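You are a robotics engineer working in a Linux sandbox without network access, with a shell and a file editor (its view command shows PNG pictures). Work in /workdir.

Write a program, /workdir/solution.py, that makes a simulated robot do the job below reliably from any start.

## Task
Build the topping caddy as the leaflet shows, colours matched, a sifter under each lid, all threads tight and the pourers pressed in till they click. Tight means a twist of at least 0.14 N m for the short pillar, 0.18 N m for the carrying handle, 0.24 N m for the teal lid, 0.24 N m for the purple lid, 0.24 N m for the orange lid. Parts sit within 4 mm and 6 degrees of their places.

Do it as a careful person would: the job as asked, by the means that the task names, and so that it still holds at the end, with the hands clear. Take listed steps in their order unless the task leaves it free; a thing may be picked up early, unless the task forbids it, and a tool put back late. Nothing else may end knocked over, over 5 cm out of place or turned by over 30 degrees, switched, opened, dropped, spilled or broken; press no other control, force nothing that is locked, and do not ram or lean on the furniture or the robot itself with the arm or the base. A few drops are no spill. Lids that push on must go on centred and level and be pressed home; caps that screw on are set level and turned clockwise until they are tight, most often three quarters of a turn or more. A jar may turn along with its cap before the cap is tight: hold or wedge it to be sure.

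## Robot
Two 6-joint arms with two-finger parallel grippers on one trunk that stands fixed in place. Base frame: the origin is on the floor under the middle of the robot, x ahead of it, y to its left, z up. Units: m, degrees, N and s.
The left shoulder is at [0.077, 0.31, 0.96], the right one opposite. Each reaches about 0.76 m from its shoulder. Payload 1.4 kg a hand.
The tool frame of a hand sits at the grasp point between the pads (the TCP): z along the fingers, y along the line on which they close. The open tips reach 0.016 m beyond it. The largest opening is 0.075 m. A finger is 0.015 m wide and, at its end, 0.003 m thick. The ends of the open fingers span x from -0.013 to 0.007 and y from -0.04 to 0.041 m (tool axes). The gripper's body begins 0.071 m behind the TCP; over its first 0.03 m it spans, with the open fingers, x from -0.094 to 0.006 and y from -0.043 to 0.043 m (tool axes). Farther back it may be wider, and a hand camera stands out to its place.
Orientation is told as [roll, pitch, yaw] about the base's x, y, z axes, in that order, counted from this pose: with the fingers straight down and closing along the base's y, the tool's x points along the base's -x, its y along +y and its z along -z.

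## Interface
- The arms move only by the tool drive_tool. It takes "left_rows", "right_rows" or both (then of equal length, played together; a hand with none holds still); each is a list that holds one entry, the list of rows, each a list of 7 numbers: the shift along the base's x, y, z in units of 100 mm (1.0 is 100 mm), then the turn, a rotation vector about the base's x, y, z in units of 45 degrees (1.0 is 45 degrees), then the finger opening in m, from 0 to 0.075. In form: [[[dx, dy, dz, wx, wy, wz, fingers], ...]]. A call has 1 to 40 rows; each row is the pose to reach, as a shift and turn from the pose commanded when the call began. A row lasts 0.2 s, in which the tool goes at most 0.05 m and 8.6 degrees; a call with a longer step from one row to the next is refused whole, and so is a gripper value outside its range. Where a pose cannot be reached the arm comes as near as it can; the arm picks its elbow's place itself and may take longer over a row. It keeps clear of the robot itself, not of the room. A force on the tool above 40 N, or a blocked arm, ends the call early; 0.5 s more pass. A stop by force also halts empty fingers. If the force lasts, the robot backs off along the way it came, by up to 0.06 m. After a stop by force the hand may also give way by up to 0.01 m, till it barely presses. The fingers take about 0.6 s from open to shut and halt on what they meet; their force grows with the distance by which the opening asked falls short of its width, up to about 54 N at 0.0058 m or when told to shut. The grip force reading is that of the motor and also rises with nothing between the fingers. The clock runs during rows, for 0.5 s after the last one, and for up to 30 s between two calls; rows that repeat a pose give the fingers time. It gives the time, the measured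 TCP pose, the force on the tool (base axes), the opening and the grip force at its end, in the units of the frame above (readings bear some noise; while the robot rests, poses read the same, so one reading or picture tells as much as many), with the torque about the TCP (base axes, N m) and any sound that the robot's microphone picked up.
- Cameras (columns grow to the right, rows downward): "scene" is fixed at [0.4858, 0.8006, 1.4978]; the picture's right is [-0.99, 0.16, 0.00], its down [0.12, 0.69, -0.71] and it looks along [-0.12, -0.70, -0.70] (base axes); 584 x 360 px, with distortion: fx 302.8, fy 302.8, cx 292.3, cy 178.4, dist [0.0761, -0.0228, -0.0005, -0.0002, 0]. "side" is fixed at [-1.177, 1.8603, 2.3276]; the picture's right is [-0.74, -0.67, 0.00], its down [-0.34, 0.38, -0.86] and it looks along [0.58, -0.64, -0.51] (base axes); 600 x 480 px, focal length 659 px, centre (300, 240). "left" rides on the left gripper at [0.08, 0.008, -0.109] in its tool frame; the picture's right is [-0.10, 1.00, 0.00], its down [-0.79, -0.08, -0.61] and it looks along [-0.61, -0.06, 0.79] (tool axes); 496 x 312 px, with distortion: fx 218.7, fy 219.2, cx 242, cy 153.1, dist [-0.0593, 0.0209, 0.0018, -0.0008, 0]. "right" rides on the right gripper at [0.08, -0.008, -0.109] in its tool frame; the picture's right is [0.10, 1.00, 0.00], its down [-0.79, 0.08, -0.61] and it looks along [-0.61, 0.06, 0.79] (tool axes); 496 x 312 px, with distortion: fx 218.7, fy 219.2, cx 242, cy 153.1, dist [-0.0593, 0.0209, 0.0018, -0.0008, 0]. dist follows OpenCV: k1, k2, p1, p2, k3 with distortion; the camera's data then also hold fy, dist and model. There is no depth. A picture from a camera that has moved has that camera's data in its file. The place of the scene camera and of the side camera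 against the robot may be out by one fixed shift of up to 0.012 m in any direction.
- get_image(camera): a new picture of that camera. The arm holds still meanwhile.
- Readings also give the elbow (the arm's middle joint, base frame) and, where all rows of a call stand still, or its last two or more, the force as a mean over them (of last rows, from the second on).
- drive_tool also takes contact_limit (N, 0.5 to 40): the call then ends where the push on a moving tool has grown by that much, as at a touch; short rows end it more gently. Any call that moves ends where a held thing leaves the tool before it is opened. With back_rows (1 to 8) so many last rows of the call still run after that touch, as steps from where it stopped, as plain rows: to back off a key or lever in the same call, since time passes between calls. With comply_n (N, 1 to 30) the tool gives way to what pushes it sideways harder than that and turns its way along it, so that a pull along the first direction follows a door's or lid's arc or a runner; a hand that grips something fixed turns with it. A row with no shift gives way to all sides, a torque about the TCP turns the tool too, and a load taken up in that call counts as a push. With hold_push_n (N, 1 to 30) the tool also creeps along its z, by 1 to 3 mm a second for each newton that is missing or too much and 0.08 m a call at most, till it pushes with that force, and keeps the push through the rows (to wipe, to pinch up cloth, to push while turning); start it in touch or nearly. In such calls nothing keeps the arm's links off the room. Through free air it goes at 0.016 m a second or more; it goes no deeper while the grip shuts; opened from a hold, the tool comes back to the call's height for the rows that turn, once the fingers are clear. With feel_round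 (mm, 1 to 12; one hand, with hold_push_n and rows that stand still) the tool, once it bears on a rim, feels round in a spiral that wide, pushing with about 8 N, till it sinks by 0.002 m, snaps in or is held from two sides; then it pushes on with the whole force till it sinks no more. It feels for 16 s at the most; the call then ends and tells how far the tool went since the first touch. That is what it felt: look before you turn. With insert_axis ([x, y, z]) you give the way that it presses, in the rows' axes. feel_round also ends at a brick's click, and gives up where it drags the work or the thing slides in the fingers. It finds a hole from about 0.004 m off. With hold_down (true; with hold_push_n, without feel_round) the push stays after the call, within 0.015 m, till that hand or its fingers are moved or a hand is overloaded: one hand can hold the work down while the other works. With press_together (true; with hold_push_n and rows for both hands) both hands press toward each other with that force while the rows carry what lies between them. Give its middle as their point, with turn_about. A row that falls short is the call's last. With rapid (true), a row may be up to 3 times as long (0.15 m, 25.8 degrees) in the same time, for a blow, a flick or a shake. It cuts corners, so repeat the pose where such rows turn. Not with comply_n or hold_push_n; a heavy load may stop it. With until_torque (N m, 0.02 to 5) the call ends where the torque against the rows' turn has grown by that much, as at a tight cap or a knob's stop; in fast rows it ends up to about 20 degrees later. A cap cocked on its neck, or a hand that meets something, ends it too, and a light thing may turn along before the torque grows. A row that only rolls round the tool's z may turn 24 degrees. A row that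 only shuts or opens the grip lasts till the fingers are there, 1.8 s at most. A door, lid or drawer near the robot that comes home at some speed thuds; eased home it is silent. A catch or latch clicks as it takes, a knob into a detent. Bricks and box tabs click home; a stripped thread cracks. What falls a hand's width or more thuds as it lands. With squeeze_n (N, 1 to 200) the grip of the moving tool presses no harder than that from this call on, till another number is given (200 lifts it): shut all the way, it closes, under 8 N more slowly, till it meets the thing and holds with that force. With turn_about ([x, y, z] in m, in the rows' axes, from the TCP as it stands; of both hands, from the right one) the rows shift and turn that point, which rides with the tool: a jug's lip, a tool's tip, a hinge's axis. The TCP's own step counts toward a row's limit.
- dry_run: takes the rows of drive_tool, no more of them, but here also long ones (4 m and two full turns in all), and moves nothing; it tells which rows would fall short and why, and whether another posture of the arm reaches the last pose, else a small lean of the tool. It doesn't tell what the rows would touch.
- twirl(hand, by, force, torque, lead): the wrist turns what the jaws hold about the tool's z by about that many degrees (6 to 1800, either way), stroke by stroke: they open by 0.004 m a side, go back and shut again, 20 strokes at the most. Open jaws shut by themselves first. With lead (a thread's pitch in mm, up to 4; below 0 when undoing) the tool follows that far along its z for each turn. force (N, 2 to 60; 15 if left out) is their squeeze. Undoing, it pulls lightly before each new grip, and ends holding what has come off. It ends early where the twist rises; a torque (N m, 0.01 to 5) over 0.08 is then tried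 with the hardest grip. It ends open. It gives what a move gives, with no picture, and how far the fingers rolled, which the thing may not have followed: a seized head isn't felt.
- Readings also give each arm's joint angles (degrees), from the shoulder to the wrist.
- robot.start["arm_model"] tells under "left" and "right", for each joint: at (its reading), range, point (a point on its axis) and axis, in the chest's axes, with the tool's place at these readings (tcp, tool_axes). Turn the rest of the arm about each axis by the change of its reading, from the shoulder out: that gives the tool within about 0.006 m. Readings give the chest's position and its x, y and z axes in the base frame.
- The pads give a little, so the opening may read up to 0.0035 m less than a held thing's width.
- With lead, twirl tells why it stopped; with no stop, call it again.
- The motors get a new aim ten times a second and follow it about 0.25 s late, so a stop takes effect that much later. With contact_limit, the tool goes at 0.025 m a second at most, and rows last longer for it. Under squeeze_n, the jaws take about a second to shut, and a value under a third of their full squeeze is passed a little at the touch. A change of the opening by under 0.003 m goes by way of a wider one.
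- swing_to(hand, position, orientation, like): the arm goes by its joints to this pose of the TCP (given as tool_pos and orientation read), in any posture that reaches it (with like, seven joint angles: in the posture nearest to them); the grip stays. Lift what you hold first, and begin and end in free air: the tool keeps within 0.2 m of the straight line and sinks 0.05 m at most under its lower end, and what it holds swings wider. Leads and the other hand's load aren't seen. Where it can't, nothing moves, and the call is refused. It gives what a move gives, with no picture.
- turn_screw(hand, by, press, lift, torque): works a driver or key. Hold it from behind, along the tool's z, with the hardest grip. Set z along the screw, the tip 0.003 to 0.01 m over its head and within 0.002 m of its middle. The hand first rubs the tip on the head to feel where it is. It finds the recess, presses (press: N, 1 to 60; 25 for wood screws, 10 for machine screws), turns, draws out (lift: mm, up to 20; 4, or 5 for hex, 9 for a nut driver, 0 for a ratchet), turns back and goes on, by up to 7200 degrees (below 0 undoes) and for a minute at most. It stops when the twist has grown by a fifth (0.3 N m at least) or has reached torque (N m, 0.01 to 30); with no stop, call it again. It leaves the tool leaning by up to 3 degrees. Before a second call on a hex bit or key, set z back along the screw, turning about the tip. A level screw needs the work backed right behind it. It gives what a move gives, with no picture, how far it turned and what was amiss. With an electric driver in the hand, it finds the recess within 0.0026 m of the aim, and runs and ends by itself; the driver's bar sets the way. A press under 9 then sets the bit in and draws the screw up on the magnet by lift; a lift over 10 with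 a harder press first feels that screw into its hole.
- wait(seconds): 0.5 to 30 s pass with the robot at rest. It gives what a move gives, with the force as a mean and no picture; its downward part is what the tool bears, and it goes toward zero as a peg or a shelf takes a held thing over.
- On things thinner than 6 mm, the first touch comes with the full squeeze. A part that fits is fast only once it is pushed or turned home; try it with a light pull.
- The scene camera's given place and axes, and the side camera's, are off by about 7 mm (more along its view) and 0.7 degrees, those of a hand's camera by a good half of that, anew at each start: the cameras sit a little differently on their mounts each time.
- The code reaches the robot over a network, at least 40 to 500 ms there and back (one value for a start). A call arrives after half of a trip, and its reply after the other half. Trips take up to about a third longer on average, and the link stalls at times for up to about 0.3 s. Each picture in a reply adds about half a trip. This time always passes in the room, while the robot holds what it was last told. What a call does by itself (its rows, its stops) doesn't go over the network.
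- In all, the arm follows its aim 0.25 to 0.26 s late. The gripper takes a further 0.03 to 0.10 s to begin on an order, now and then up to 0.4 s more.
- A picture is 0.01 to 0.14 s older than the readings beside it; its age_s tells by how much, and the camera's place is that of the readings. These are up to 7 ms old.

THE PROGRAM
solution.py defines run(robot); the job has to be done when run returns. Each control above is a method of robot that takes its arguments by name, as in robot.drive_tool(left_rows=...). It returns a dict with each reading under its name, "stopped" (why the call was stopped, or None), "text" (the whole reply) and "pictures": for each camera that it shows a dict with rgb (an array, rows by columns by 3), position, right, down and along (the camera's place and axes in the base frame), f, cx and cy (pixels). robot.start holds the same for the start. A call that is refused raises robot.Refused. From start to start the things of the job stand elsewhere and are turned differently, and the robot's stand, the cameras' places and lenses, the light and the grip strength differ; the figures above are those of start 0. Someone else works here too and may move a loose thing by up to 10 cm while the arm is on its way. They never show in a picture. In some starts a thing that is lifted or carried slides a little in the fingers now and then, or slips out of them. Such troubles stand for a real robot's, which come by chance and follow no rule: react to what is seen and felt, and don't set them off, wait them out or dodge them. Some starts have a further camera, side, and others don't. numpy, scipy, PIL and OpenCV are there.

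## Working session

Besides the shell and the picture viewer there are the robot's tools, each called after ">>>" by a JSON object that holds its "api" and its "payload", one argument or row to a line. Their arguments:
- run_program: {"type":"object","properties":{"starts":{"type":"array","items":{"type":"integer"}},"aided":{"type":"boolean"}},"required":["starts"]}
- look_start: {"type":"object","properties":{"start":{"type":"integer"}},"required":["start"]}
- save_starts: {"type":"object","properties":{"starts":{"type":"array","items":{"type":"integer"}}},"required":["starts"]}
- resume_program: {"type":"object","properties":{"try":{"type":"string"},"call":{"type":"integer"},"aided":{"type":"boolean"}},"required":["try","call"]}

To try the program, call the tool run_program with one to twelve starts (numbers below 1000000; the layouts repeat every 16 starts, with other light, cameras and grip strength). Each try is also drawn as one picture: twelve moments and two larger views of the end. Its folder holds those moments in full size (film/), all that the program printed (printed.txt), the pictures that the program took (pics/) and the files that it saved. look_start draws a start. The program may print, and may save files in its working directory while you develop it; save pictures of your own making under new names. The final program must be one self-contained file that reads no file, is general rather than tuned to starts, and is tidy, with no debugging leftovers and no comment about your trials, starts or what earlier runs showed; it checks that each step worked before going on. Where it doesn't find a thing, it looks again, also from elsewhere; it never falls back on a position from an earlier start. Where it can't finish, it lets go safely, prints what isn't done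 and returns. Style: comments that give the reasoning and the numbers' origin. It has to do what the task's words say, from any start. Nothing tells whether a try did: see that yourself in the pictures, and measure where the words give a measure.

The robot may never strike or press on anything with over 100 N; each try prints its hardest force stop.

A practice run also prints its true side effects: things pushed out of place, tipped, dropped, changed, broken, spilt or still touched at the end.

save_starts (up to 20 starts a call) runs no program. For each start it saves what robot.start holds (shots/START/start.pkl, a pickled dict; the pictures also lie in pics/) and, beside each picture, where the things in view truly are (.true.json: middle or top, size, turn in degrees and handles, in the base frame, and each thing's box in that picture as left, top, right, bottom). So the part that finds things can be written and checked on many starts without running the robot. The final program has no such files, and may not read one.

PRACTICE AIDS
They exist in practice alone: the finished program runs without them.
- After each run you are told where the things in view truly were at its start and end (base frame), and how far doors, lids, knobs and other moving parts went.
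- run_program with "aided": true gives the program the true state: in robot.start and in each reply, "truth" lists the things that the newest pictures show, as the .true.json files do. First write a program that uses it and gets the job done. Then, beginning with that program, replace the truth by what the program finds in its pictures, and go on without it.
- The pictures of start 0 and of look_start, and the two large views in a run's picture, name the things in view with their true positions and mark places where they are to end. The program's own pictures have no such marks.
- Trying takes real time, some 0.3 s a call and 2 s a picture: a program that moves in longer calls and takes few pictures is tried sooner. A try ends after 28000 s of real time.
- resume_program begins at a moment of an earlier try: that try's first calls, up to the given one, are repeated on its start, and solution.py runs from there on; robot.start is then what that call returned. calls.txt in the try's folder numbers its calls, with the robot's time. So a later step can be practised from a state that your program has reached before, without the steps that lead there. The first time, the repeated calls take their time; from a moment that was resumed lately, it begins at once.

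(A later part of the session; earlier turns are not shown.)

```bash
cd /workdir; for s in 33 34 35 36 37 38 39 40; do echo "== $s"; grep -h "TROUBLE\|giving up\|could not\|STOPPED\|Error" runs/034_start$s/log.txt | cut -c1-170; grep DONE runs/034_start$s/log.txt | tail -1 | cut -c1-200; done
```

```text
== 33
[478] TROUBLE the sifter 2 is not where it was
[750] TROUBLE the teal lid is not where it was
[850] DONE teal shaker [-0.9 -0.6 -0.1] [416  84 796] 20.0 0 [431  -8 757] -114.0 0 [431  -8 757] -114.0 0 wall 2139 cpu 83
== 34
[33] TROUBLE the pillar is not where it was
[125] TROUBLE the base did not follow the hand
[152] TROUBLE the base did not follow the hand
[177] TROUBLE the base did not follow the hand
giving up: the base did not follow the hand
RuntimeError: stopped at step 0
== 35
[748] DONE teal shaker [-0.1 -0.3 -0. ] [396  96 796] -10.0 0 [426   8 757] -104.0 0 [426   8 757] -104.0 0 wall 1958 cpu 75
== 36
[91] TROUBLE the pillar does not go in
[213] TROUBLE the base did not follow the hand
[883] DONE teal shaker [ 0.2 -0.6 -0. ] [396  78 796] 76.0 0 [426 -10 757] -106.0 0 [426 -10 757] -106.0 0 wall 2133 cpu 79
== 37
[118] TROUBLE the base did not follow the hand
[153] TROUBLE the base did not follow the hand
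[201] TROUBLE the pillar came loose
[246] TROUBLE the pillar came loose
giving up: the base did not follow the hand
RuntimeError: stopped at step 0
== 38
[77] TROUBLE the pillar does not go in
[192] TROUBLE the base did not follow the hand
[487]    STOPPED stopped in row 14 (right hand): the held thing left the tool; the commanded pose is now the measured one
[487] TROUBLE the orange shaker slipped out of the fingers
[593] TROUBLE the purple lid is not where it was
[603] TROUBLE the purple lid is not where it was
[613] TROUBLE the purple lid is not where it was
[623] TROUBLE the purple lid is not where it was
[922] DONE teal shaker [-0.4 -0.3 -0. ] [386  78 796] 50.0 0 [417  -9 757] -104.0 0 [417  -9 757] -104.0 0 wall 2527 cpu 102
== 39
[176] TROUBLE the base did not follow the hand
[553] TROUBLE the sifter 3 is not where it was
[586] TROUBLE the purple lid is not where it was
[658]    STOPPED stopped in row 8 (left hand): the held thing left the tool; the commanded pose is now the measured one
[658] TROUBLE the purple shaker slipped out of the fingers
[786] TROUBLE not found: purple shaker
[913] TROUBLE not found: purple shaker
[1040] TROUBLE not found: purple shaker
giving up: not found: purple shaker
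RuntimeError: stopped at step 16
[650] DONE purple lid [0. 0. 0.] ? [370  26 796] 55.0 0 [419  11 757] -106.0 0 wall 1492 cpu 68
== 40
[78] TROUBLE the pillar does not go in
[78] TROUBLE out of the left arm's reach
[78] TROUBLE out of the left arm's reach
[78] TROUBLE out of the left arm's reach
giving up: out of the left arm's reach
could not get the hands clear: out of the left arm's reach
could not get the hands clear: out of the left arm's reach
could not get the hands clear: out of the left arm's reach
RuntimeError: stopped at step 0
```

```bash
cd /workdir; for s in 34 37; do echo "== $s"; awk '/pillar_tight/{f=1} f' runs/034_start$s/log.txt | grep -v "checkpoint\|stroke" | cut -c1-130 | head -62; done
```

```text
== 34
[122]    drag [-62.5 -25.9  -0.3   0.1  -0.1  -0. ] [497  74 757] -108.0 0 [497  74 793] -4.0 0
[125]    see r pillar 41/68 s 3.7 [ -1.4 -17.6   0.3  -0.1   1.3 -28.4]
[125]    see r base 183/431 s 4.9 [-2.6  5.4 -0.1  0.1 -0.2  4.5]
the base did not follow the hand; trying again
[125] TROUBLE the base did not follow the hand
[131]    see l base 463/479 s 4.9 [  2.   15.9   1.1  -0.2   0.1 -10.5]
[131]    see l pillar 24/29 s 0.6 [ 0.5 -0.3 -0.8 -0.5 -0.   1.7]
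[132] plan pillar 0.99 right h 19 lean 22 head 36 -> 51
[134]    see r base 384/386 s 1.4 [-0.1 -1.   0.8  0.   0.  -0.1]
[134]    see r pillar 46/62 s 0.6 [-0.2 -0.4  0.5  0.5 -0.3  1. ]
     twist 0.59 39.3 [432  51 793] -20.0 0 [432  51 757] -125.0 0
[143]    drag [  0.2 -26.2   0.2   0.1  -0.1  20. ] [433  51 757] -125.0 0 [433  51 793] -20.0 0
[146]    see r pillar 45/82 s 2.4 [-9.1 -9.3  7.1 -0.5  0.5 -7. ]
[146]    see r base 433/446 s 1.9 [ -1.1  -0.2   0.4  -0.2   0.1 -12.2]
[146]    drag [ 0.3 -3.3 -0.1  0.1 -0.1 11.6] [433  28 757] -114.0 0 [433  28 793] 9.0 0
[149]    see r pillar 38/87 s 4.2 [  4.  -19.5   8.6   1.3   2.1  31. ]
[149]    see r base 464/480 s 2.1 [ -0.1  -0.6   0.8  -0.2  -0.1 -13.5]
[149]    drag [-0.7  0.2 -0.1  0.1  0.  13.1] [435  24 757] -116.0 0 [435  24 793] 21.0 0
[152]    see r pillar 43/73 s 2.3 [-5.6 -4.   2.6  0.4  0.4 27.9]
[152]    see r base 179/496 s 5.1 [  2.   -0.9   0.4  -0.4  -0.4 -16.2]
the base did not follow the hand; trying again
[152] TROUBLE the base did not follow the hand
[158]    see l base 436/448 s 3.3 [  6.5   0.3   0.4  -0.2   0.1 -19. ]
[158]    see l pillar 17/27 s 0.6 [ 2.7 -1.8 -5.1 -0.1  0.5 -1.3]
[159] plan pillar 0.98 left h 19 lean 45 head -35 -> -35
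[161]    see l base 423/496 s 1.6 [ 0.9 -0.4  0.5 -0.1  0.1 -0.1]
[161]    see l pillar 63/71 s 2.5 [ 1.6 -0.3 -1.1  0.9 -0.4  0.1]
     twist 0.19 -60.6 [433  26 793] 1.0 0 [433  26 757] -115.0 0
     twist 0.15 -66.6 [434  28 793] -5.0 0 [434  28 757] -117.0 0
     twist 0.19 -72.6 [436  29 793] -11.0 0 [435  29 757] -118.0 0
     twist 0.28 -78.2 [441  31 793] -17.0 0 [441  31 757] -122.0 0
     twist 0.38 -82.0 [445  33 793] -21.0 0 [445  33 757] -125.0 0
[174]    drag [-2.7 -5.  -0.2  0.2 -0.1 12. ] [444  32 757] -125.0 0 [444  32 793] -21.0 0
[177]    see l orange lid 23/38 s 7.2 [ 24.  -49.  -15.5   9.2   5.4  -3.2]
[177]    see l pillar 26/85 s 3.1 [-19.9   6.6   4.    0.3  -0.6   1.5]
[177]    see l base 205/471 s 3.3 [  4.4  -2.3   0.6   0.3  -0.3 -19.7]
the base did not follow the hand; trying again
[177] TROUBLE the base did not follow the hand
[183]    see l base 437/455 s 2.9 [  5.7   2.7   0.3  -0.1   0.1 -22.1]
[183]    see l pillar 24/27 s 1.4 [ 0.7 -0.8 -1.3  0.6 -0.9 15.8]
[184] plan pillar 0.96 left h 19 lean 15 head -34 -> -34
[186]    see l base 610/617 s 0.8 [ 0.3  0.2  0.7 -0.  -0.1  0. ]
[186]    see l pillar 51/57 s 1.3 [ 0.6 -1.  -1.8 -0.  -0.3  0.2]
     twist 0.59 -37.5 [438  31 793] -23.0 0 [438  31 757] -128.0 0
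[195]    drag [-5.3 -5.4 -0.1  0.1 -0.  20. ] [437  30 757] -128.0 0 [437  30 793] -23.0 0
[198]    see l pillar 29/43 s 2.9 [13.9 -8.4 -8.3 -1.1  0.8 -6.2]
[198]    see l base 142/606 s 4.1 [ -1.5  -0.2  -1.7   0.2   0.3 -15.3]
giving up: the base did not follow the hand
not done: pillar, plate, handle, red cruet, green cruet, yellow cruet, red pourer, green pourer, yellow pourer, purple shaker, ora
Traceback (most recent call last):
  File "solution.py", line 7, in run
    try: lib.experiment(r)
         ~~~~~~~~~~~~~~^^^
  File "x3.py", line 2, in experiment
    for _f in sorted(glob.glob('/workdir/src/*.py')): exec(compile(open(_f).read(),_f,'exec'))
        ^^^^^^^^
  File "dv.py", line 139, in whole
RuntimeError: stopped at step 0
== 37
[105]    drag [-50.5   7.   -0.2   0.1  -0.  -28.2] [550 108 757] -95.0 0 [550 108 793] -17.0 0
[108]    see l pillar 42/83 s 3.2 [-16.1  -9.5   7.8   0.   -0.4  20.6]
[108]    see l base 458/469 s 1.3 [-0.2  0.3  0.7 -0.1  0.1  3.2]
[108]    drag [ 1.9  4.8 -0.2  0.  -0.1 -3.4] [498 110 757] -119.0 0 [498 110 793] -41.0 0
[111]    see l pillar 39/71 s 2.3 [-7.5 -8.5  4.7 -0.2 -0.3 11.7]
[111]    see l base 454/465 s 0.9 [-0.6 -1.   0.4 -0.1  0.1  0.3]
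[111]    drag [ 1.3  1.1 -0.1  0.  -0.  -0.9] [498 113 757] -122.0 0 [498 113 793] -44.0 0
[115]    drag [-58.8 -68.8  -0.1   0.   -0.   -0.9] [498 113 757] -122.0 0 [498 113 793] -44.0 0
[118]    see l pillar 39/64 s 2.1 [ 7.8  1.3 -4.6  0.4 -1.3  0.6]
[118]    see l base 126/471 s 8.2 [-0.8  1.3  2.8  1.1 -0.7 -9.1]
the base did not follow the hand; trying again
[118] TROUBLE the base did not follow the hand
[124]    see l base 420/456 s 5.4 [15.5  7.9  0.4 -0.   0.2 -4.1]
[126]    see l base 444/464 s 2.0 [ 4.7  0.6  0.2 -0.1  0.3 -5.1]
[126]    see l pillar 16/25 s 1.2 [ 3.9 -0.3 -5.6  1.3  0.6 -0.9]
[127] plan pillar 1.00 right h 19 lean 30 head 34 -> 49
[129]    see r base 368/375 s 1.4 [-0.3  1.3  0.9  0.1 -0.1  0.1]
[129]    see r pillar 48/66 s 1.2 [ 1.1  1.  -1.7 -0.3 -0.3 -1.6]
     twist 0.31 44.1 [441  46 793] -45.0 0 [441  46 757] -122.0 0
     twist 0.47 41.3 [440  46 793] -45.0 0 [440  46 757] -123.0 0
[140]    drag [ -4.7 -13.    0.3   0.   -0.    4. ] [440  46 757] -123.0 0 [440  46 793] -45.0 0
[143]    see r pillar 41/66 s 1.3 [ 3.3  5.6 -0.5  0.2 -0.4 -2.3]
[143]    see r base 389/405 s 4.9 [-3.2 -4.6  0.3 -0.   0.1 -1. ]
[143]    drag [-0.4 -3.1 -0.1  0.  -0.   1.7] [436  36 757] -120.0 0 [436  36 793] -42.0 0
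[147]    drag [-20.2 -23.2  -0.1   0.   -0.   17.7] [436  36 757] -120.0 0 [436  36 793] -42.0 0
[150]    see r pillar 24/52 s 3.7 [ 2.8  9.   4.1 -0.2 -0.2 11.5]
[150]    see r base 428/447 s 3.2 [ -0.4   1.9  -1.4  -0.3   0.2 -20.1]
[150]    drag [-2.6 -5.   0.1  0.1 -0.1 19.2] [419  19 757] -122.0 0 [419  19 793] -43.0 0
[153]    see r pillar 43/67 s 4.8 [ -6.8   4.8   7.5   0.9  -1.  -10.3]
[153]    see r base 132/463 s 2.2 [-0.4  0.3 -0.6 -0.1  0.5  3.2]
the base did not follow the hand; trying again
[153] TROUBLE the base did not follow the hand
[159]    see r base 403/426 s 4.8 [  7.6 -12.7  -0.7   0.1   0.1  -7.7]
[159]    see r pillar 22/26 s 1.5 [  5.6   3.5 -11.9   0.2   0.2   0.4]
[160] plan pillar 0.98 right h 19 lean 45 head 41 -> 41
[162]    see r base 376/384 s 1.1 [ 0.3  0.6 -0.7 -0.1  0.1  0.1]
[162]    see r pillar 65/71 s 3.0 [ 2.8  2.2 -3.1  0.2 -0.4  1.7]
     twist 0.19 22.4 [414  18 793] -38.0 0 [414  18 757] -119.0 0
     twist 0.31 17.6 [413  19 793] -42.0 0 [413  19 757] -119.0 0
     twist 0.5 14.6 [412  19 793] -44.0 0 [412  19 757] -122.0 0
[173]    drag [ 0.4 -3.4 -0.1 -0.   0.  16. ] [413  19 757] -122.0 0 [413  19 793] -44.0 0
[176]    see r pillar 26/63 s 3.2 [ 6.   5.1 -0.6 -1.2 -3.   3.1]
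[176]    see r base 393/425 s 1.9 [ -0.6  -0.4  -0.1  -0.   -0.  -14.9]
[176]    drag [ 0.9  0.4  0.   0.   0.  14.5] [413  15 757] -117.0 0 [413  15 793] -28.0 0
[179]    see r pillar 27/50 s 4.4 [ 0.8 27.2 -6.9 -0.3  0.3  3.8]
[179]    see r base 369/419 s 1.8 [  0.7  -0.1   0.1  -0.    0.  -14.1]
[179]    drag [ 1.8  1.1 -0.   0.  -0.  12.9] [412  14 757] -115.0 0 [412  14 793] -12.0 0
[182]    see r pillar 36/65 s 3.6 [-2.4 14.8 -0.3 -0.5  2.   6.2]
[182]    see r base 351/432 s 2.1 [  0.4  -0.6  -0.3  -0.2   0.  -15.4]
[182]    drag [ 3.   1.7  0.   0.1 -0.  13.1] [411  14 757] -116.0 0 [411  14 793] 3.0 0
[185]    see r pillar 38/69 s 3.8 [-4.5  5.4 -0.2 -1.7  3.4 16.3]
[185]    see r base 371/437 s 1.8 [  0.4   0.7   0.5   0.   -0.1 -13.6]
     twist 0.04 103.1 [413  14 793] 12.0 0 [413  14 757] -115.0 0
     twist 0.08 97.3 [413  14 793] 7.0 0 [413  14 757] -115.0 0
     twist 0.03 91.4 [413  14 793] 1.0 0 [413  14 757] -115.0 0
     twist 0.0 85.7 [413  14 793] -5.0 0 [413  14 757] -115.0 0
     twist 0.05 80.2 [413  14 793] -10.0 0 [413  14 757] -115.0 0
     twist 0.08 74.7 [413  14 793] -16.0 0 [413  14 757] -115.0 0
     twist 0.12 69.2 [413  14 793] -21.0 0 [413  14 757] -115.0 0
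     twist 0.2 63.8 [413  14 793] -26.0 0 [413  14 757] -115.0 0
     twist 0.24 58.5 [413  14 793] -32.0 0 [413  14 757] -115.0 0
     twist 0.25 53.0 [413  14 793] -37.0 0 [413  14 757] -115.0 0
```

```bash
cd /workdir; for s in 33 35 36 38 39; do echo "== $s"; awk '/pillar_tight/{f=1} /DONE pillar/{f=0} f' runs/034_start$s/log.txt | grep "drag\|base\|TROU" | cut -c1-130 | head -22; done
```

```text
== 33
[128]    drag [-86.8 -22.9  -0.2   0.    0.  -11.7] [514  77 757] -98.0 0 [514  77 793] -47.0 0
[131]    see l base 451/467 s 1.1 [ 2.3  2.4  0.4 -0.  -0.  -4.3]
[131]    drag [-5.7 -1.4 -0.1  0.   0.   4. ] [433  52 757] -110.0 0 [433  52 793] -59.0 0
[134]    see l base 452/466 s 1.5 [-0.3 -0.3  0.7  0.1  0.2 -0.2]
[134]    drag [ 3.   2.1 -0.2 -0.1 -0.2 -0.5] [424  48 757] -105.0 0 [424  48 793] -54.0 0
[138]    drag [  3.1 -58.1  -0.2  -0.1  -0.2  -0.5] [424  48 757] -105.0 0 [424  48 793] -54.0 0
[141]    see l base 455/462 s 0.7 [ 0.3  0.5  0.1 -0.  -0.1  0.4]
[141]    drag [ 0.  -0.1 -0.   0.   0.1 -0.6] [429  -9 757] -105.0 0 [429  -9 793] -54.0 0
[155]    see l base 472/480 s 3.3 [ 2.   1.1  0.2 -0.1  0.1 -8.3]
== 35
[112]    drag [-67.1   9.9  -0.5   0.1  -0.1 -15.8] [544  55 757] -97.0 0 [543  55 793] -46.0 0
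[115]    see l base 428/449 s 1.6 [-0.8  0.3  0.8 -0.   0.1 -1.3]
[115]    drag [-0.6  2.9 -0.3  0.  -0.   1.4] [478  63 757] -113.0 0 [478  63 793] -62.0 0
[119]    drag [-20.6 -17.2  -0.3   0.   -0.   -2.6] [478  63 757] -113.0 0 [478  63 793] -62.0 0
[122]    see l base 439/458 s 1.3 [ 0.5  0.6  0.7 -0.   0.   0.2]
[122]    drag [-2.4 -1.8 -0.2  0.   0.  -1. ] [459  48 757] -114.0 0 [459  48 793] -64.0 0
[126]    drag [-12.3 -32.   -0.2   0.    0.    3. ] [460  47 757] -114.0 0 [460  47 793] -64.0 0
[129]    see l base 446/468 s 1.2 [ 0.2  1.4  0.6 -0.  -0.1  0.4]
[129]    drag [-0.3 -2.9 -0.2  0.   0.1 -0.9] [448  19 757] -110.0 0 [448  19 793] -60.0 0
[133]    drag [-10.3 -12.9  -0.2  -0.    0.1   7.1] [448  19 757] -110.0 0 [448  19 793] -60.0 0
[136]    see l base 449/465 s 1.2 [ 0.4  1.7  0.5 -0.  -0.1 -1. ]
[136]    drag [ 2.1 -1.4 -0.2 -0.   0.1  0.9] [435   8 757] -104.0 0 [435   8 793] -53.0 0
[140]    drag [-7.9 -1.4 -0.2 -0.   0.1  4.9] [435   8 757] -104.0 0 [435   8 793] -53.0 0
[143]    see l base 448/464 s 1.0 [ 0.3  0.8  0.4  0.  -0.1 -1.7]
[143]    drag [ 0.2 -1.2 -0.1 -0.   0.1  1.7] [427   8 757] -101.0 0 [427   8 793] -48.0 0
[155]    see l base 455/468 s 1.8 [-1.4  0.9  0.3 -0.1  0.2 -3. ]
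== 36
[191]    drag [-37.6 -24.7  -0.6   0.   -0.  -16.3] [475  71 757] -91.0 0 [475  71 793] 12.0 0
[194]    see r base 359/414 s 3.8 [ 1.7 -5.4  0.7 -0.  -0.2 -6.6]
[194]    drag [ 4.1  1.4 -0.3  0.   0.1  1.7] [435  45 757] -107.0 0 [435  45 793] -4.0 0
[197]    see r base 355/409 s 1.5 [ 0.5 -0.8  0.3 -0.1 -0.2 -0.5]
[197]    drag [ 1.5  1.2 -0.1  0.1  0.1  1.1] [437  46 757] -107.0 0 [437  46 793] -4.0 0
[201]    drag [ -8.4 -58.8  -0.1   0.1   0.1   1.1] [436  46 757] -107.0 0 [436  46 793] -4.0 0
[204]    see r base 390/436 s 2.7 [ 0.  -2.9  0.6 -0.2 -0.3  5.9]
[204]    drag [ 3.4 -2.3 -0.2  0.2  0.1  2.7] [426 -10 757] -108.0 0 [426 -10 793] -5.0 0
[207]    see r base 383/431 s 1.5 [-0.3  0.3  0.  -0.1 -0.1  5.2]
[207]    drag [ 2.5 -0.1  0.   0.1  0.1  3.7] [427 -12 757] -109.0 0 [427 -12 793] -6.0 0
[210]    see r base 386/437 s 1.3 [-0.2  0.6  0.7 -0.1 -0.1 -3.9]
[210]    drag [ 2.3 -0.4 -0.2  0.1  0.   3.6] [427 -12 757] -109.0 0 [427 -12 793] -6.0 0
[213]    see r base 217/457 s 12.7 [-7.4 11.1 -0.8  0.8  0.1 -6.4]
the base did not follow the hand; trying again
[213] TROUBLE the base did not follow the hand
[219]    see r base 427/451 s 3.2 [-9.7  4.4 -0.2 -0.1  0.2 -6.1]
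[222]    see l base 399/449 s 1.0 [-0.3 -0.5  0.5  0.  -0.1 -0. ]
[236]    drag [-0.3 -0.1  0.1  0.  -0.   8. ] [426 -11 757] -112.0 0 [426 -11 793] -9.0 0
[239]    see l base 373/475 s 1.6 [-2.1  1.2  0.6 -0.1 -0.  -7.5]
[239]    drag [ 1.1 -1.7 -0.2  0.1  0.   7.2] [426 -11 757] -109.0 0 [426 -11 793] 0.0 0
[242]    see l base 389/481 s 1.8 [-0.6 -0.2  0.8 -0.2 -0.  -2.7]
[242]    drag [ 0.8 -2.8 -0.3  0.2  0.   2.3] [426  -9 757] -104.0 0 [426  -9 793] 7.0 0
== 38
[176]    drag [-52.1 -31.   -0.3   0.1   0.   -7.5] [473  73 757] -100.0 0 [473  73 793] 8.0 0
[179]    see r base 377/419 s 3.4 [-0.8  2.7  0.5 -0.1 -0.  -6.7]
[179]    drag [-1.5  0.3  0.1  0.1 -0.   4.3] [425  41 757] -107.0 0 [425  41 793] 1.0 0
[182]    see r base 365/419 s 1.4 [ 0.5 -0.8  0.6 -0.1 -0.1 -4.4]
[182]    drag [-1.2 -0.2 -0.2  0.1  0.1  4.2] [425  41 757] -107.0 0 [425  41 793] 5.0 0
[185]    see r base 356/423 s 3.5 [-0.5  1.1  0.5 -0.  -0.1 -5. ]
[185]    drag [ 0.1 -0.2 -0.1  0.   0.1  2.9] [424  41 757] -106.0 0 [424  41 793] 10.0 0
[189]    drag [ -0.2 -50.2  -0.1   0.    0.1   2.9] [423  41 757] -106.0 0 [423  41 793] 10.0 0
[192]    see r base 375/443 s 5.8 [ 0.5 -5.6 -0.2 -0.   0.1  7.2]
the base did not follow the hand; trying again
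[192] TROUBLE the base did not follow the hand
[198]    see r base 406/436 s 2.1 [-0.4 -4.5 -0.2  0.   0.1  7.1]
[201]    see r base 521/533 s 0.9 [ 0.2  0.2 -0.  -0.1 -0.  -0.1]
[221]    see r base 509/531 s 1.4 [ 0.4 -1.2  0.5 -0.1 -0.1 -3.1]
== 39
[154]    drag [-91.3  -5.8  -0.4   0.    0.   -0. ] [540  65 757] -107.0 0 [540  65 793] -4.0 0
[157]    see l base 455/461 s 2.2 [ -0.2  -0.7   1.   -0.   -0.1 -12.9]
[157]    drag [-2.6 -1.6 -0.2 -0.   0.  12.9] [452  62 757] -120.0 0 [452  62 793] -17.0 0
[160]    see l base 429/434 s 1.5 [  0.2   0.6   0.4   0.    0.  -11. ]
[160]    drag [-1.  -3.8 -0.1 -0.  -0.  11.1] [451  64 757] -118.0 0 [451  64 793] -4.0 0
[163]    see l base 423/441 s 1.7 [  0.8  -0.2   0.6   0.    0.  -11.2]
[163]    drag [-0.5 -3.8 -0.1 -0.1 -0.  11. ] [451  64 757] -118.0 0 [451  64 793] 7.0 0
[166]    see l base 430/447 s 1.7 [  1.1  -0.2   0.5   0.1   0.  -11.1]
[170]    drag [-19.6 -52.3  -0.1  -0.1  -0.   15.6] [451  63 757] -118.0 0 [451  63 793] 18.0 0
[173]    see l base 435/445 s 1.6 [  1.3   1.7   0.5  -0.    0.  -10.3]
[173]    drag [ 0.4 -6.8 -0.1 -0.  -0.  10.3] [431  18 757] -113.0 0 [431  18 793] 34.0 0
[176]    see l base 427/444 s 12.1 [ 5.4 -2.5  0.8  0.   0.  -8.9]
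the base did not follow the hand; trying again
[176] TROUBLE the base did not follow the hand
[182]    see r base 440/475 s 2.5 [ 6.9 -1.6 -0.2 -0.1  0.  -8.7]
[185]    see r base 441/448 s 1.7 [-0.2  1.2  0.4  0.1  0.  -0.2]
[197]    drag [-10.9  -4.1  -0.    0.1  -0.   12. ] [431  15 757] -115.0 0 [431  15 793] -12.0 0
[200]    see r base 438/473 s 1.4 [ 0.4 -0.3  0.7  0.   0.  -9.4]
[200]    drag [-0.5 -0.5 -0.1  0.  -0.   9.6] [421  11 757] -111.0 0 [421  11 793] -5.0 0
[203]    see r base 438/470 s 1.5 [ 1.2 -0.1  0.6  0.  -0.1 -7.9]
[203]    drag [-0.6 -0.6 -0.1 -0.   0.1  7.9] [421  11 757] -109.0 0 [421  11 793] 4.0 0
[206]    see r base 438/470 s 0.7 [-0.1 -0.   0.1  0.  -0.  -5.7]
```

```bash
cd /workdir; for s in 40 36 38; do echo "== $s"; awk '/plan pillar/{f=1} /pillar_in|giving up/{f=0} f' runs/034_start$s/log.txt | grep -v "checkpoint" | cut -c1-120 | head -48; done
```

```text
== 40
[30] plan pillar 1.00 left h 19 lean 30 head -46 -> -27
[32]    see l pillar 71/83 s 2.7 [-2.2  3.   2.  -0.1 -0.1 -2. ]
[38]    see l base 482/487 s 1.7 [ 1.3 -0.4  0.7 -0.1 -0.  -0.1]
[38]    see l pillar 26/63 s 1.7 [ 0.2  0.1  0.4 -1.6  0.5 -1. ]
[39]    see l base 482/488 s 0.7 [-0.   0.1  0.1 -0.   0.1 -0.1]
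[39]    see l pillar 31/49 s 1.8 [-2.6  1.8  2.3 -1.7 -0.3 -1.1]
    doubt 1.61 at 151
[41]    see r base 295/321 s 1.9 [ 0.7  1.7 -1.2  0.2  0.   0.1]
[47]    lowered to 4.0 [ 0.5  4.1 14.5] err [ 1 0 10]t7 F [-0.1, -0.5, 6.6]
[48]    lowered to 4.0 [ 0.6  3.9 14.8] err [ 1 0 11]t8 F [0.5, -1.6, 1.0]
[49]    lowered to 4.0 [ 1.2  3.3 14.2] err [ 0 0 10]t7 F [-3.3, 0.9, 0.9]
[51]    see l base 496/496 s 1.2 [-1.1 -0.3  0.2 -0.1  0.1 -0.2]
[51]    see l pillar 19/47 s 1.4 [-3.8  1.8  2.5  0.1  2.4 -1.2]
[52]    see l base 496/496 s 0.5 [-0.2  0.1  0.2 -0.   0.  -0. ]
[52]    see l pillar 19/35 s 2.5 [-2.9  1.4 16.  -2.4 -3.  -1.3]
    doubt 2.31 at 151
[57]    lowered to 4.0 [ 0.4  4.  14.2] err [ 0 1 10]t7 F [2.9, -1.9, 6.1]
[58]    lowered to 4.0 [-0.1  2.5 14.7] err [-1 1 10]t7 F [3.1, -2.3, 1.5]
[59]    lowered to 4.0 [ 0.3  1.  14.4] err [-1 1 10]t7 F [2.9, -1.1, -0.2]
[61]    see l base 494/495 s 2.9 [-2.8  1.5 -0.1  0.1  0.3 -0. ]
[61]    see l pillar 27/53 s 2.9 [ 2.3 -1.2 -5.8  6.9 13.8 -0.1]
    doubt 2.53 at 151
[66]    lowered to 4.0 [-0.2  0.4 15. ] err [-2 2 11]t8 F [1.9, -1.3, 7.6]
[67]    lowered to 4.0 [-0.4 -1.4 14.6] err [-3 3 10]t8 F [3.0, -1.0, 0.8]
[68]    lowered to 4.0 [-0.3 -1.  14.8] err [-3 3 11]t8 F [3.8, -3.0, 1.5]
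[70]    see l base 493/495 s 5.0 [-5.5  2.8  0.1  0.1  0.2  0.1]
[70]    see l pillar 39/62 s 2.3 [-3.1  1.   3.8 -5.5 -7.3 -1.8]
    doubt 2.19 at 147
[75]    lowered to 4.0 [ 3.9  1.1 16.6] err [-7 0 13]t20 F [-1.4, -3.1, 8.6]
[76]    lowered to 4.0 [ 3.2  0.7 17.5] err [-8 2 14]t21 F [-1.2, -3.7, 5.2]
[77]    lowered to 4.0 [ 3.3  0.9 18.1] err [-8 2 15]t21 F [2.3, -5.4, 5.0]
the pillar does not go in; trying again
[78] TROUBLE the pillar does not go in
out of the left arm's reach; trying again
[78] TROUBLE out of the left arm's reach
out of the left arm's reach; trying again
[78] TROUBLE out of the left arm's reach
out of the left arm's reach; trying again
[78] TROUBLE out of the left arm's reach
== 36
[44] plan pillar 1.00 left h 19 lean 30 head -56 -> -30
[46]    see l pillar 78/81 s 0.7 [ 0.4 -0.2 -0.2  0.2  0.4 -0.3]
[52]    see l base 449/451 s 1.5 [ 0.   0.5  1.   0.  -0.  -0. ]
[52]    see l pillar 21/71 s 2.8 [-10.3   6.3   9.8  -0.5   0.   -0.2]
[53]    see l base 447/451 s 0.9 [-0.2  0.3  0.4 -0.   0.   0. ]
[53]    see l pillar 28/44 s 1.7 [-2.6  1.7  3.1 -2.8 -4.7  1.9]
    doubt 1.60 at 148
[55]    see r base 344/347 s 0.9 [ 0.6  0.9  0.7  0.1 -0.1 -0.1]
[61]    lowered to 4.0 [ 0.5  0.4 14. ] err [ 0 0 10]t0 F [-6.7, 2.9, 8.0]
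[62]    lowered to 4.0 [ 0.3  0.3 14.5] err [ 0 0 10]t0 F [-3.7, 2.6, 1.6]
[63]    lowered to 4.0 [ 1.1  0.1 15. ] err [ 0 -1 11]t0 F [0.3, 0.4, 1.5]
[65]    see l base 444/462 s 0.7 [-0.2 -0.4  0.3 -0.  -0.1 -0. ]
[65]    see l pillar 22/47 s 2.5 [ 8.1 -5.1 -5.7 -0.1  2.7  1.4]
    doubt 1.94 at 148
[70]    lowered to 4.0 [ 0.1  0.6 14.2] err [ 1 0 10]t0 F [-2.4, 1.5, 8.9]
[71]    lowered to 4.0 [ 0.1  0.6 14.8] err [ 1 0 11]t0 F [0.1, 0.0, 1.3]
[72]    lowered to 4.0 [ 0.4  0.3 14.7] err [ 0 0 10]t0 F [-0.6, 0.1, 1.9]
[74]    see l base 445/464 s 0.4 [-0.3  0.2  0.2 -0.  -0.   0. ]
[74]    see l pillar 24/48 s 2.4 [ 7.2 -4.5 -5.5  0.4  3.4  1.4]
    doubt 2.19 at 148
[79]    lowered to 4.0 [ 1.   0.3 14. ] err [ 0 -1 10]t0 F [-1.8, 1.7, 9.1]
[80]    lowered to 4.0 [-0.2  0.5 14.5] err [ 0 0 10]t1 F [0.0, -0.2, 2.1]
[81]    lowered to 4.0 [ 0.8 -0.1 14.2] err [ 0 -1 10]t0 F [0.2, -0.1, 4.2]
[83]    see l base 434/459 s 0.4 [-0.4  0.2  0.2  0.   0.  -0. ]
[83]    see l orange lid 27/41 s 7.4 [  24.1 -109.2  -35.6    4.6    0.6   -1.2]
[83]    see l pillar 34/46 s 1.6 [ 5.5 -3.4 -3.8  1.3  2.2  1.2]
    doubt 2.17 at 147
[88]    lowered to 4.0 [ 0.7  1.2 13.5] err [ 3 -1 9]t5 F [-3.0, 2.4, 6.9]
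[89]    lowered to 4.0 [ 0.1  0.8 13.6] err [ 3 -1 9]t5 F [0.1, -0.9, 0.7]
[90]    lowered to 4.0 [ 0.5  1.1 14.2] err [ 3 -1 9]t5 F [0.3, -1.1, -0.9]
the pillar does not go in; trying again
[91] TROUBLE the pillar does not go in
[93]    see l pillar 29/44 s 1.1 [ 0.5 -0.6  0.5  1.2 -0.  -1. ]
[99]    see l pillar 81/83 s 0.8 [ 0.6 -0.8 -0.9 -0.2 -0.  -2.3]
[102]    see l base 429/442 s 0.6 [-0.7  0.8 -0.6  0.1  0.1 -0. ]
[102]    see l pillar 35/39 s 0.4 [ 0.5 -2.5 -2.7 -0.3 -0.3  0.3]
[105]    see r base 286/294 s 1.0 [-0.8 -1.1 -0.2  0.   0.1  0.1]
[105]    see r pillar 29/36 s 1.9 [  2.7   5.  -13.1   1.2  -0.2  -0.3]
[107]    see r base 177/192 s 1.6 [ 0.  -2.  -0.1  0.   0.2 -0.1]
[107]    see r pillar 57/71 s 2.5 [ 1.4  3.2 -5.1  0.9 -0.8 -1.5]
[108] plan pillar 0.99 right h 19 lean 30 head -2 -> 72
[110]    see r base 240/281 s 1.1 [-0.1 -0.5  1.2  0.2 -0.  -0.1]
[110]    see r pillar 74/80 s 0.7 [ 1.1  0.2 -1.2 -0.1 -0.  -0.6]
[116]    see r base 421/425 s 1.2 [ 0.2  0.8  1.   0.1 -0.2  0.1]
[116]    see r pillar 29/62 s 1.8 [-0.7 -3.3  3.  -0.7  1.6 -0.6]
    doubt 0.99 at 72
[118]    see l base 307/347 s 1.3 [ 1.1 -0.6 -0.1 -0.  -0.1  0.1]
[118]    see l orange lid 30/39 s 7.6 [ 54.5 -98.8 -35.2   4.8   2.2  -0.9]
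== 38
[28] plan pillar 1.00 left h 19 lean 30 head -56 -> -19
[30]    see l pillar 69/81 s 1.7 [ 0.1  0.3 -0.3 -0.6 -0.6  2. ]
[36]    see l base 509/521 s 1.1 [-0.9 -0.1  0.2 -0.  -0.  -0.1]
[36]    see l pillar 23/64 s 0.6 [ 0.6 -0.2 -0.4  0.3 -0.   1.4]
[37]    see l base 511/521 s 0.9 [-0.2  0.   0.3 -0.1 -0.   0. ]
[37]    see l pillar 24/48 s 1.8 [ 1.4 -0.7 -1.2 -1.1  1.5  2.5]
    doubt 2.27 at 162
[39]    see r base 269/307 s 1.3 [ 0.2  0.8  0.4  0.1 -0.2  0.2]
[45]    lowered to 4.0 [ 0.2  0.4 14.9] err [ 0 0 11]t0 F [-3.8, 0.7, 8.5]
[46]    lowered to 4.0 [-0.   0.3 14.9] err [ 0 0 11]t0 F [-3.6, -0.4, 3.0]
[47]    lowered to 4.0 [ 0.2  0.3 15.1] err [ 0 0 11]t0 F [-0.4, -0.2, 1.8]
[49]    see l base 500/518 s 0.7 [-0.1  0.1  0.4 -0.1 -0.1  0. ]
[49]    see l pillar 36/54 s 2.7 [  8.7  -2.9  -2.5  -3.6 -10.4   2.7]
    doubt 1.78 at 156
[54]    lowered to 4.0 [ 1.4  4.7 15.4] err [ 0 1 10]t11 F [-1.3, 0.7, 5.0]
[55]    lowered to 4.0 [ 1.3  4.2 15.6] err [-1 1 10]t10 F [0.5, -0.1, 0.4]
[56]    lowered to 4.0 [ 1.   3.5 15.7] err [-1 0 10]t10 F [-2.3, 1.8, -0.6]
[58]    see l base 523/525 s 4.3 [-5.2  2.1  0.1  0.   0.2 -0.6]
[58]    see l pillar 34/60 s 6.6 [  6.7 -10.   -6.4  -1.3  -2.8  -0.6]
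[59]    see l base 523/525 s 1.0 [-0.4  0.2  0.4 -0.  -0.  -0.1]
[59]    see l pillar 39/67 s 6.6 [-3.7 -5.3  3.4 -5.1 -8.7 -1.9]
    doubt 2.33 at 158
[64]    lowered to 4.0 [ 1.9  4.  15.5] err [-2 0 10]t10 F [2.4, -0.9, 6.3]
[65]    lowered to 4.0 [ 0.6  1.6 15.3] err [-4 0 10]t11 F [0.7, -0.6, 1.4]
[66]    lowered to 4.0 [-0.1  1.5 15.9] err [-3 2 11]t11 F [6.8, -3.3, -0.2]
[68]    see l base 523/525 s 4.8 [-5.3  2.3  0.   0.2  0.4 -0.2]
[68]    see l pillar 39/66 s 5.5 [ -1.6  -6.6   2.   -6.5 -10.6  -1.5]
[69]    see l base 523/525 s 1.9 [-0.9  0.4  0.8  0.   0.  -0. ]
[69]    see l pillar 40/64 s 6.0 [  0.   -7.5   1.5  -9.4 -16.6  -2.2]
    doubt 2.89 at 159
[74]    lowered to 4.0 [ 1.   2.7 15.8] err [-2 1 11]t11 F [2.9, -0.4, 6.3]
[75]    lowered to 4.0 [-0.3  2.4 16.3] err [-2 2 11]t11 F [4.6, -3.0, 1.7]
[76]    lowered to 4.0 [-0.9 -2.1 16.1] err [-7 3 11]t12 F [2.7, -2.0, 1.4]
the pillar does not go in; trying again
[77] TROUBLE the pillar does not go in
[79]    see l pillar 23/57 s 4.4 [  1.1  -7.9 -19.1 -20.2 -15.4   1.3]
[80]    see l pillar 35/62 s 4.9 [ -0.8 -13.3 -30.6  -5.1  -3.3   1.1]
[88]    see l pillar 70/76 s 1.3 [-4.   5.9  0.7 -0.6  0.1 -0.8]
[91]    see l base 453/476 s 8.0 [-25.1  -7.6  -0.1   0.1  -0.2  -0.4]
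[91]    see l pillar 29/39 s 0.8 [ 0.3  0.4  0.4 -0.5 -0.  -0.8]
[93]    see l base 143/499 s 6.4 [-14.7  -6.7  -5.2   0.1   0.4  -6.3]
[93]    see l pillar 35/45 s 2.0 [  3.6  -5.9 -11.6  -1.2  -0.3   1.1]
[95]    see l base 362/439 s 7.8 [-24.7  -7.6  -0.3  -0.   -0.   -0.5]
[95]    see l pillar 23/31 s 1.1 [  0.6 -12.3 -11.4  -1.1  -0.4   1.3]
[97]    see l base 531/548 s 1.0 [-0.7 -0.8  0.2 -0.1  0.  -0. ]
[97]    see l pillar 43/50 s 1.0 [-0.9  2.7  3.6 -1.1  0.  -0.2]
[98] plan pillar 0.99 right h 19 lean 38 head -1 -> 72
[100]    see r base 298/346 s 1.4 [-1.3 -0.4  1.4  0.1 -0.   0.1]
```

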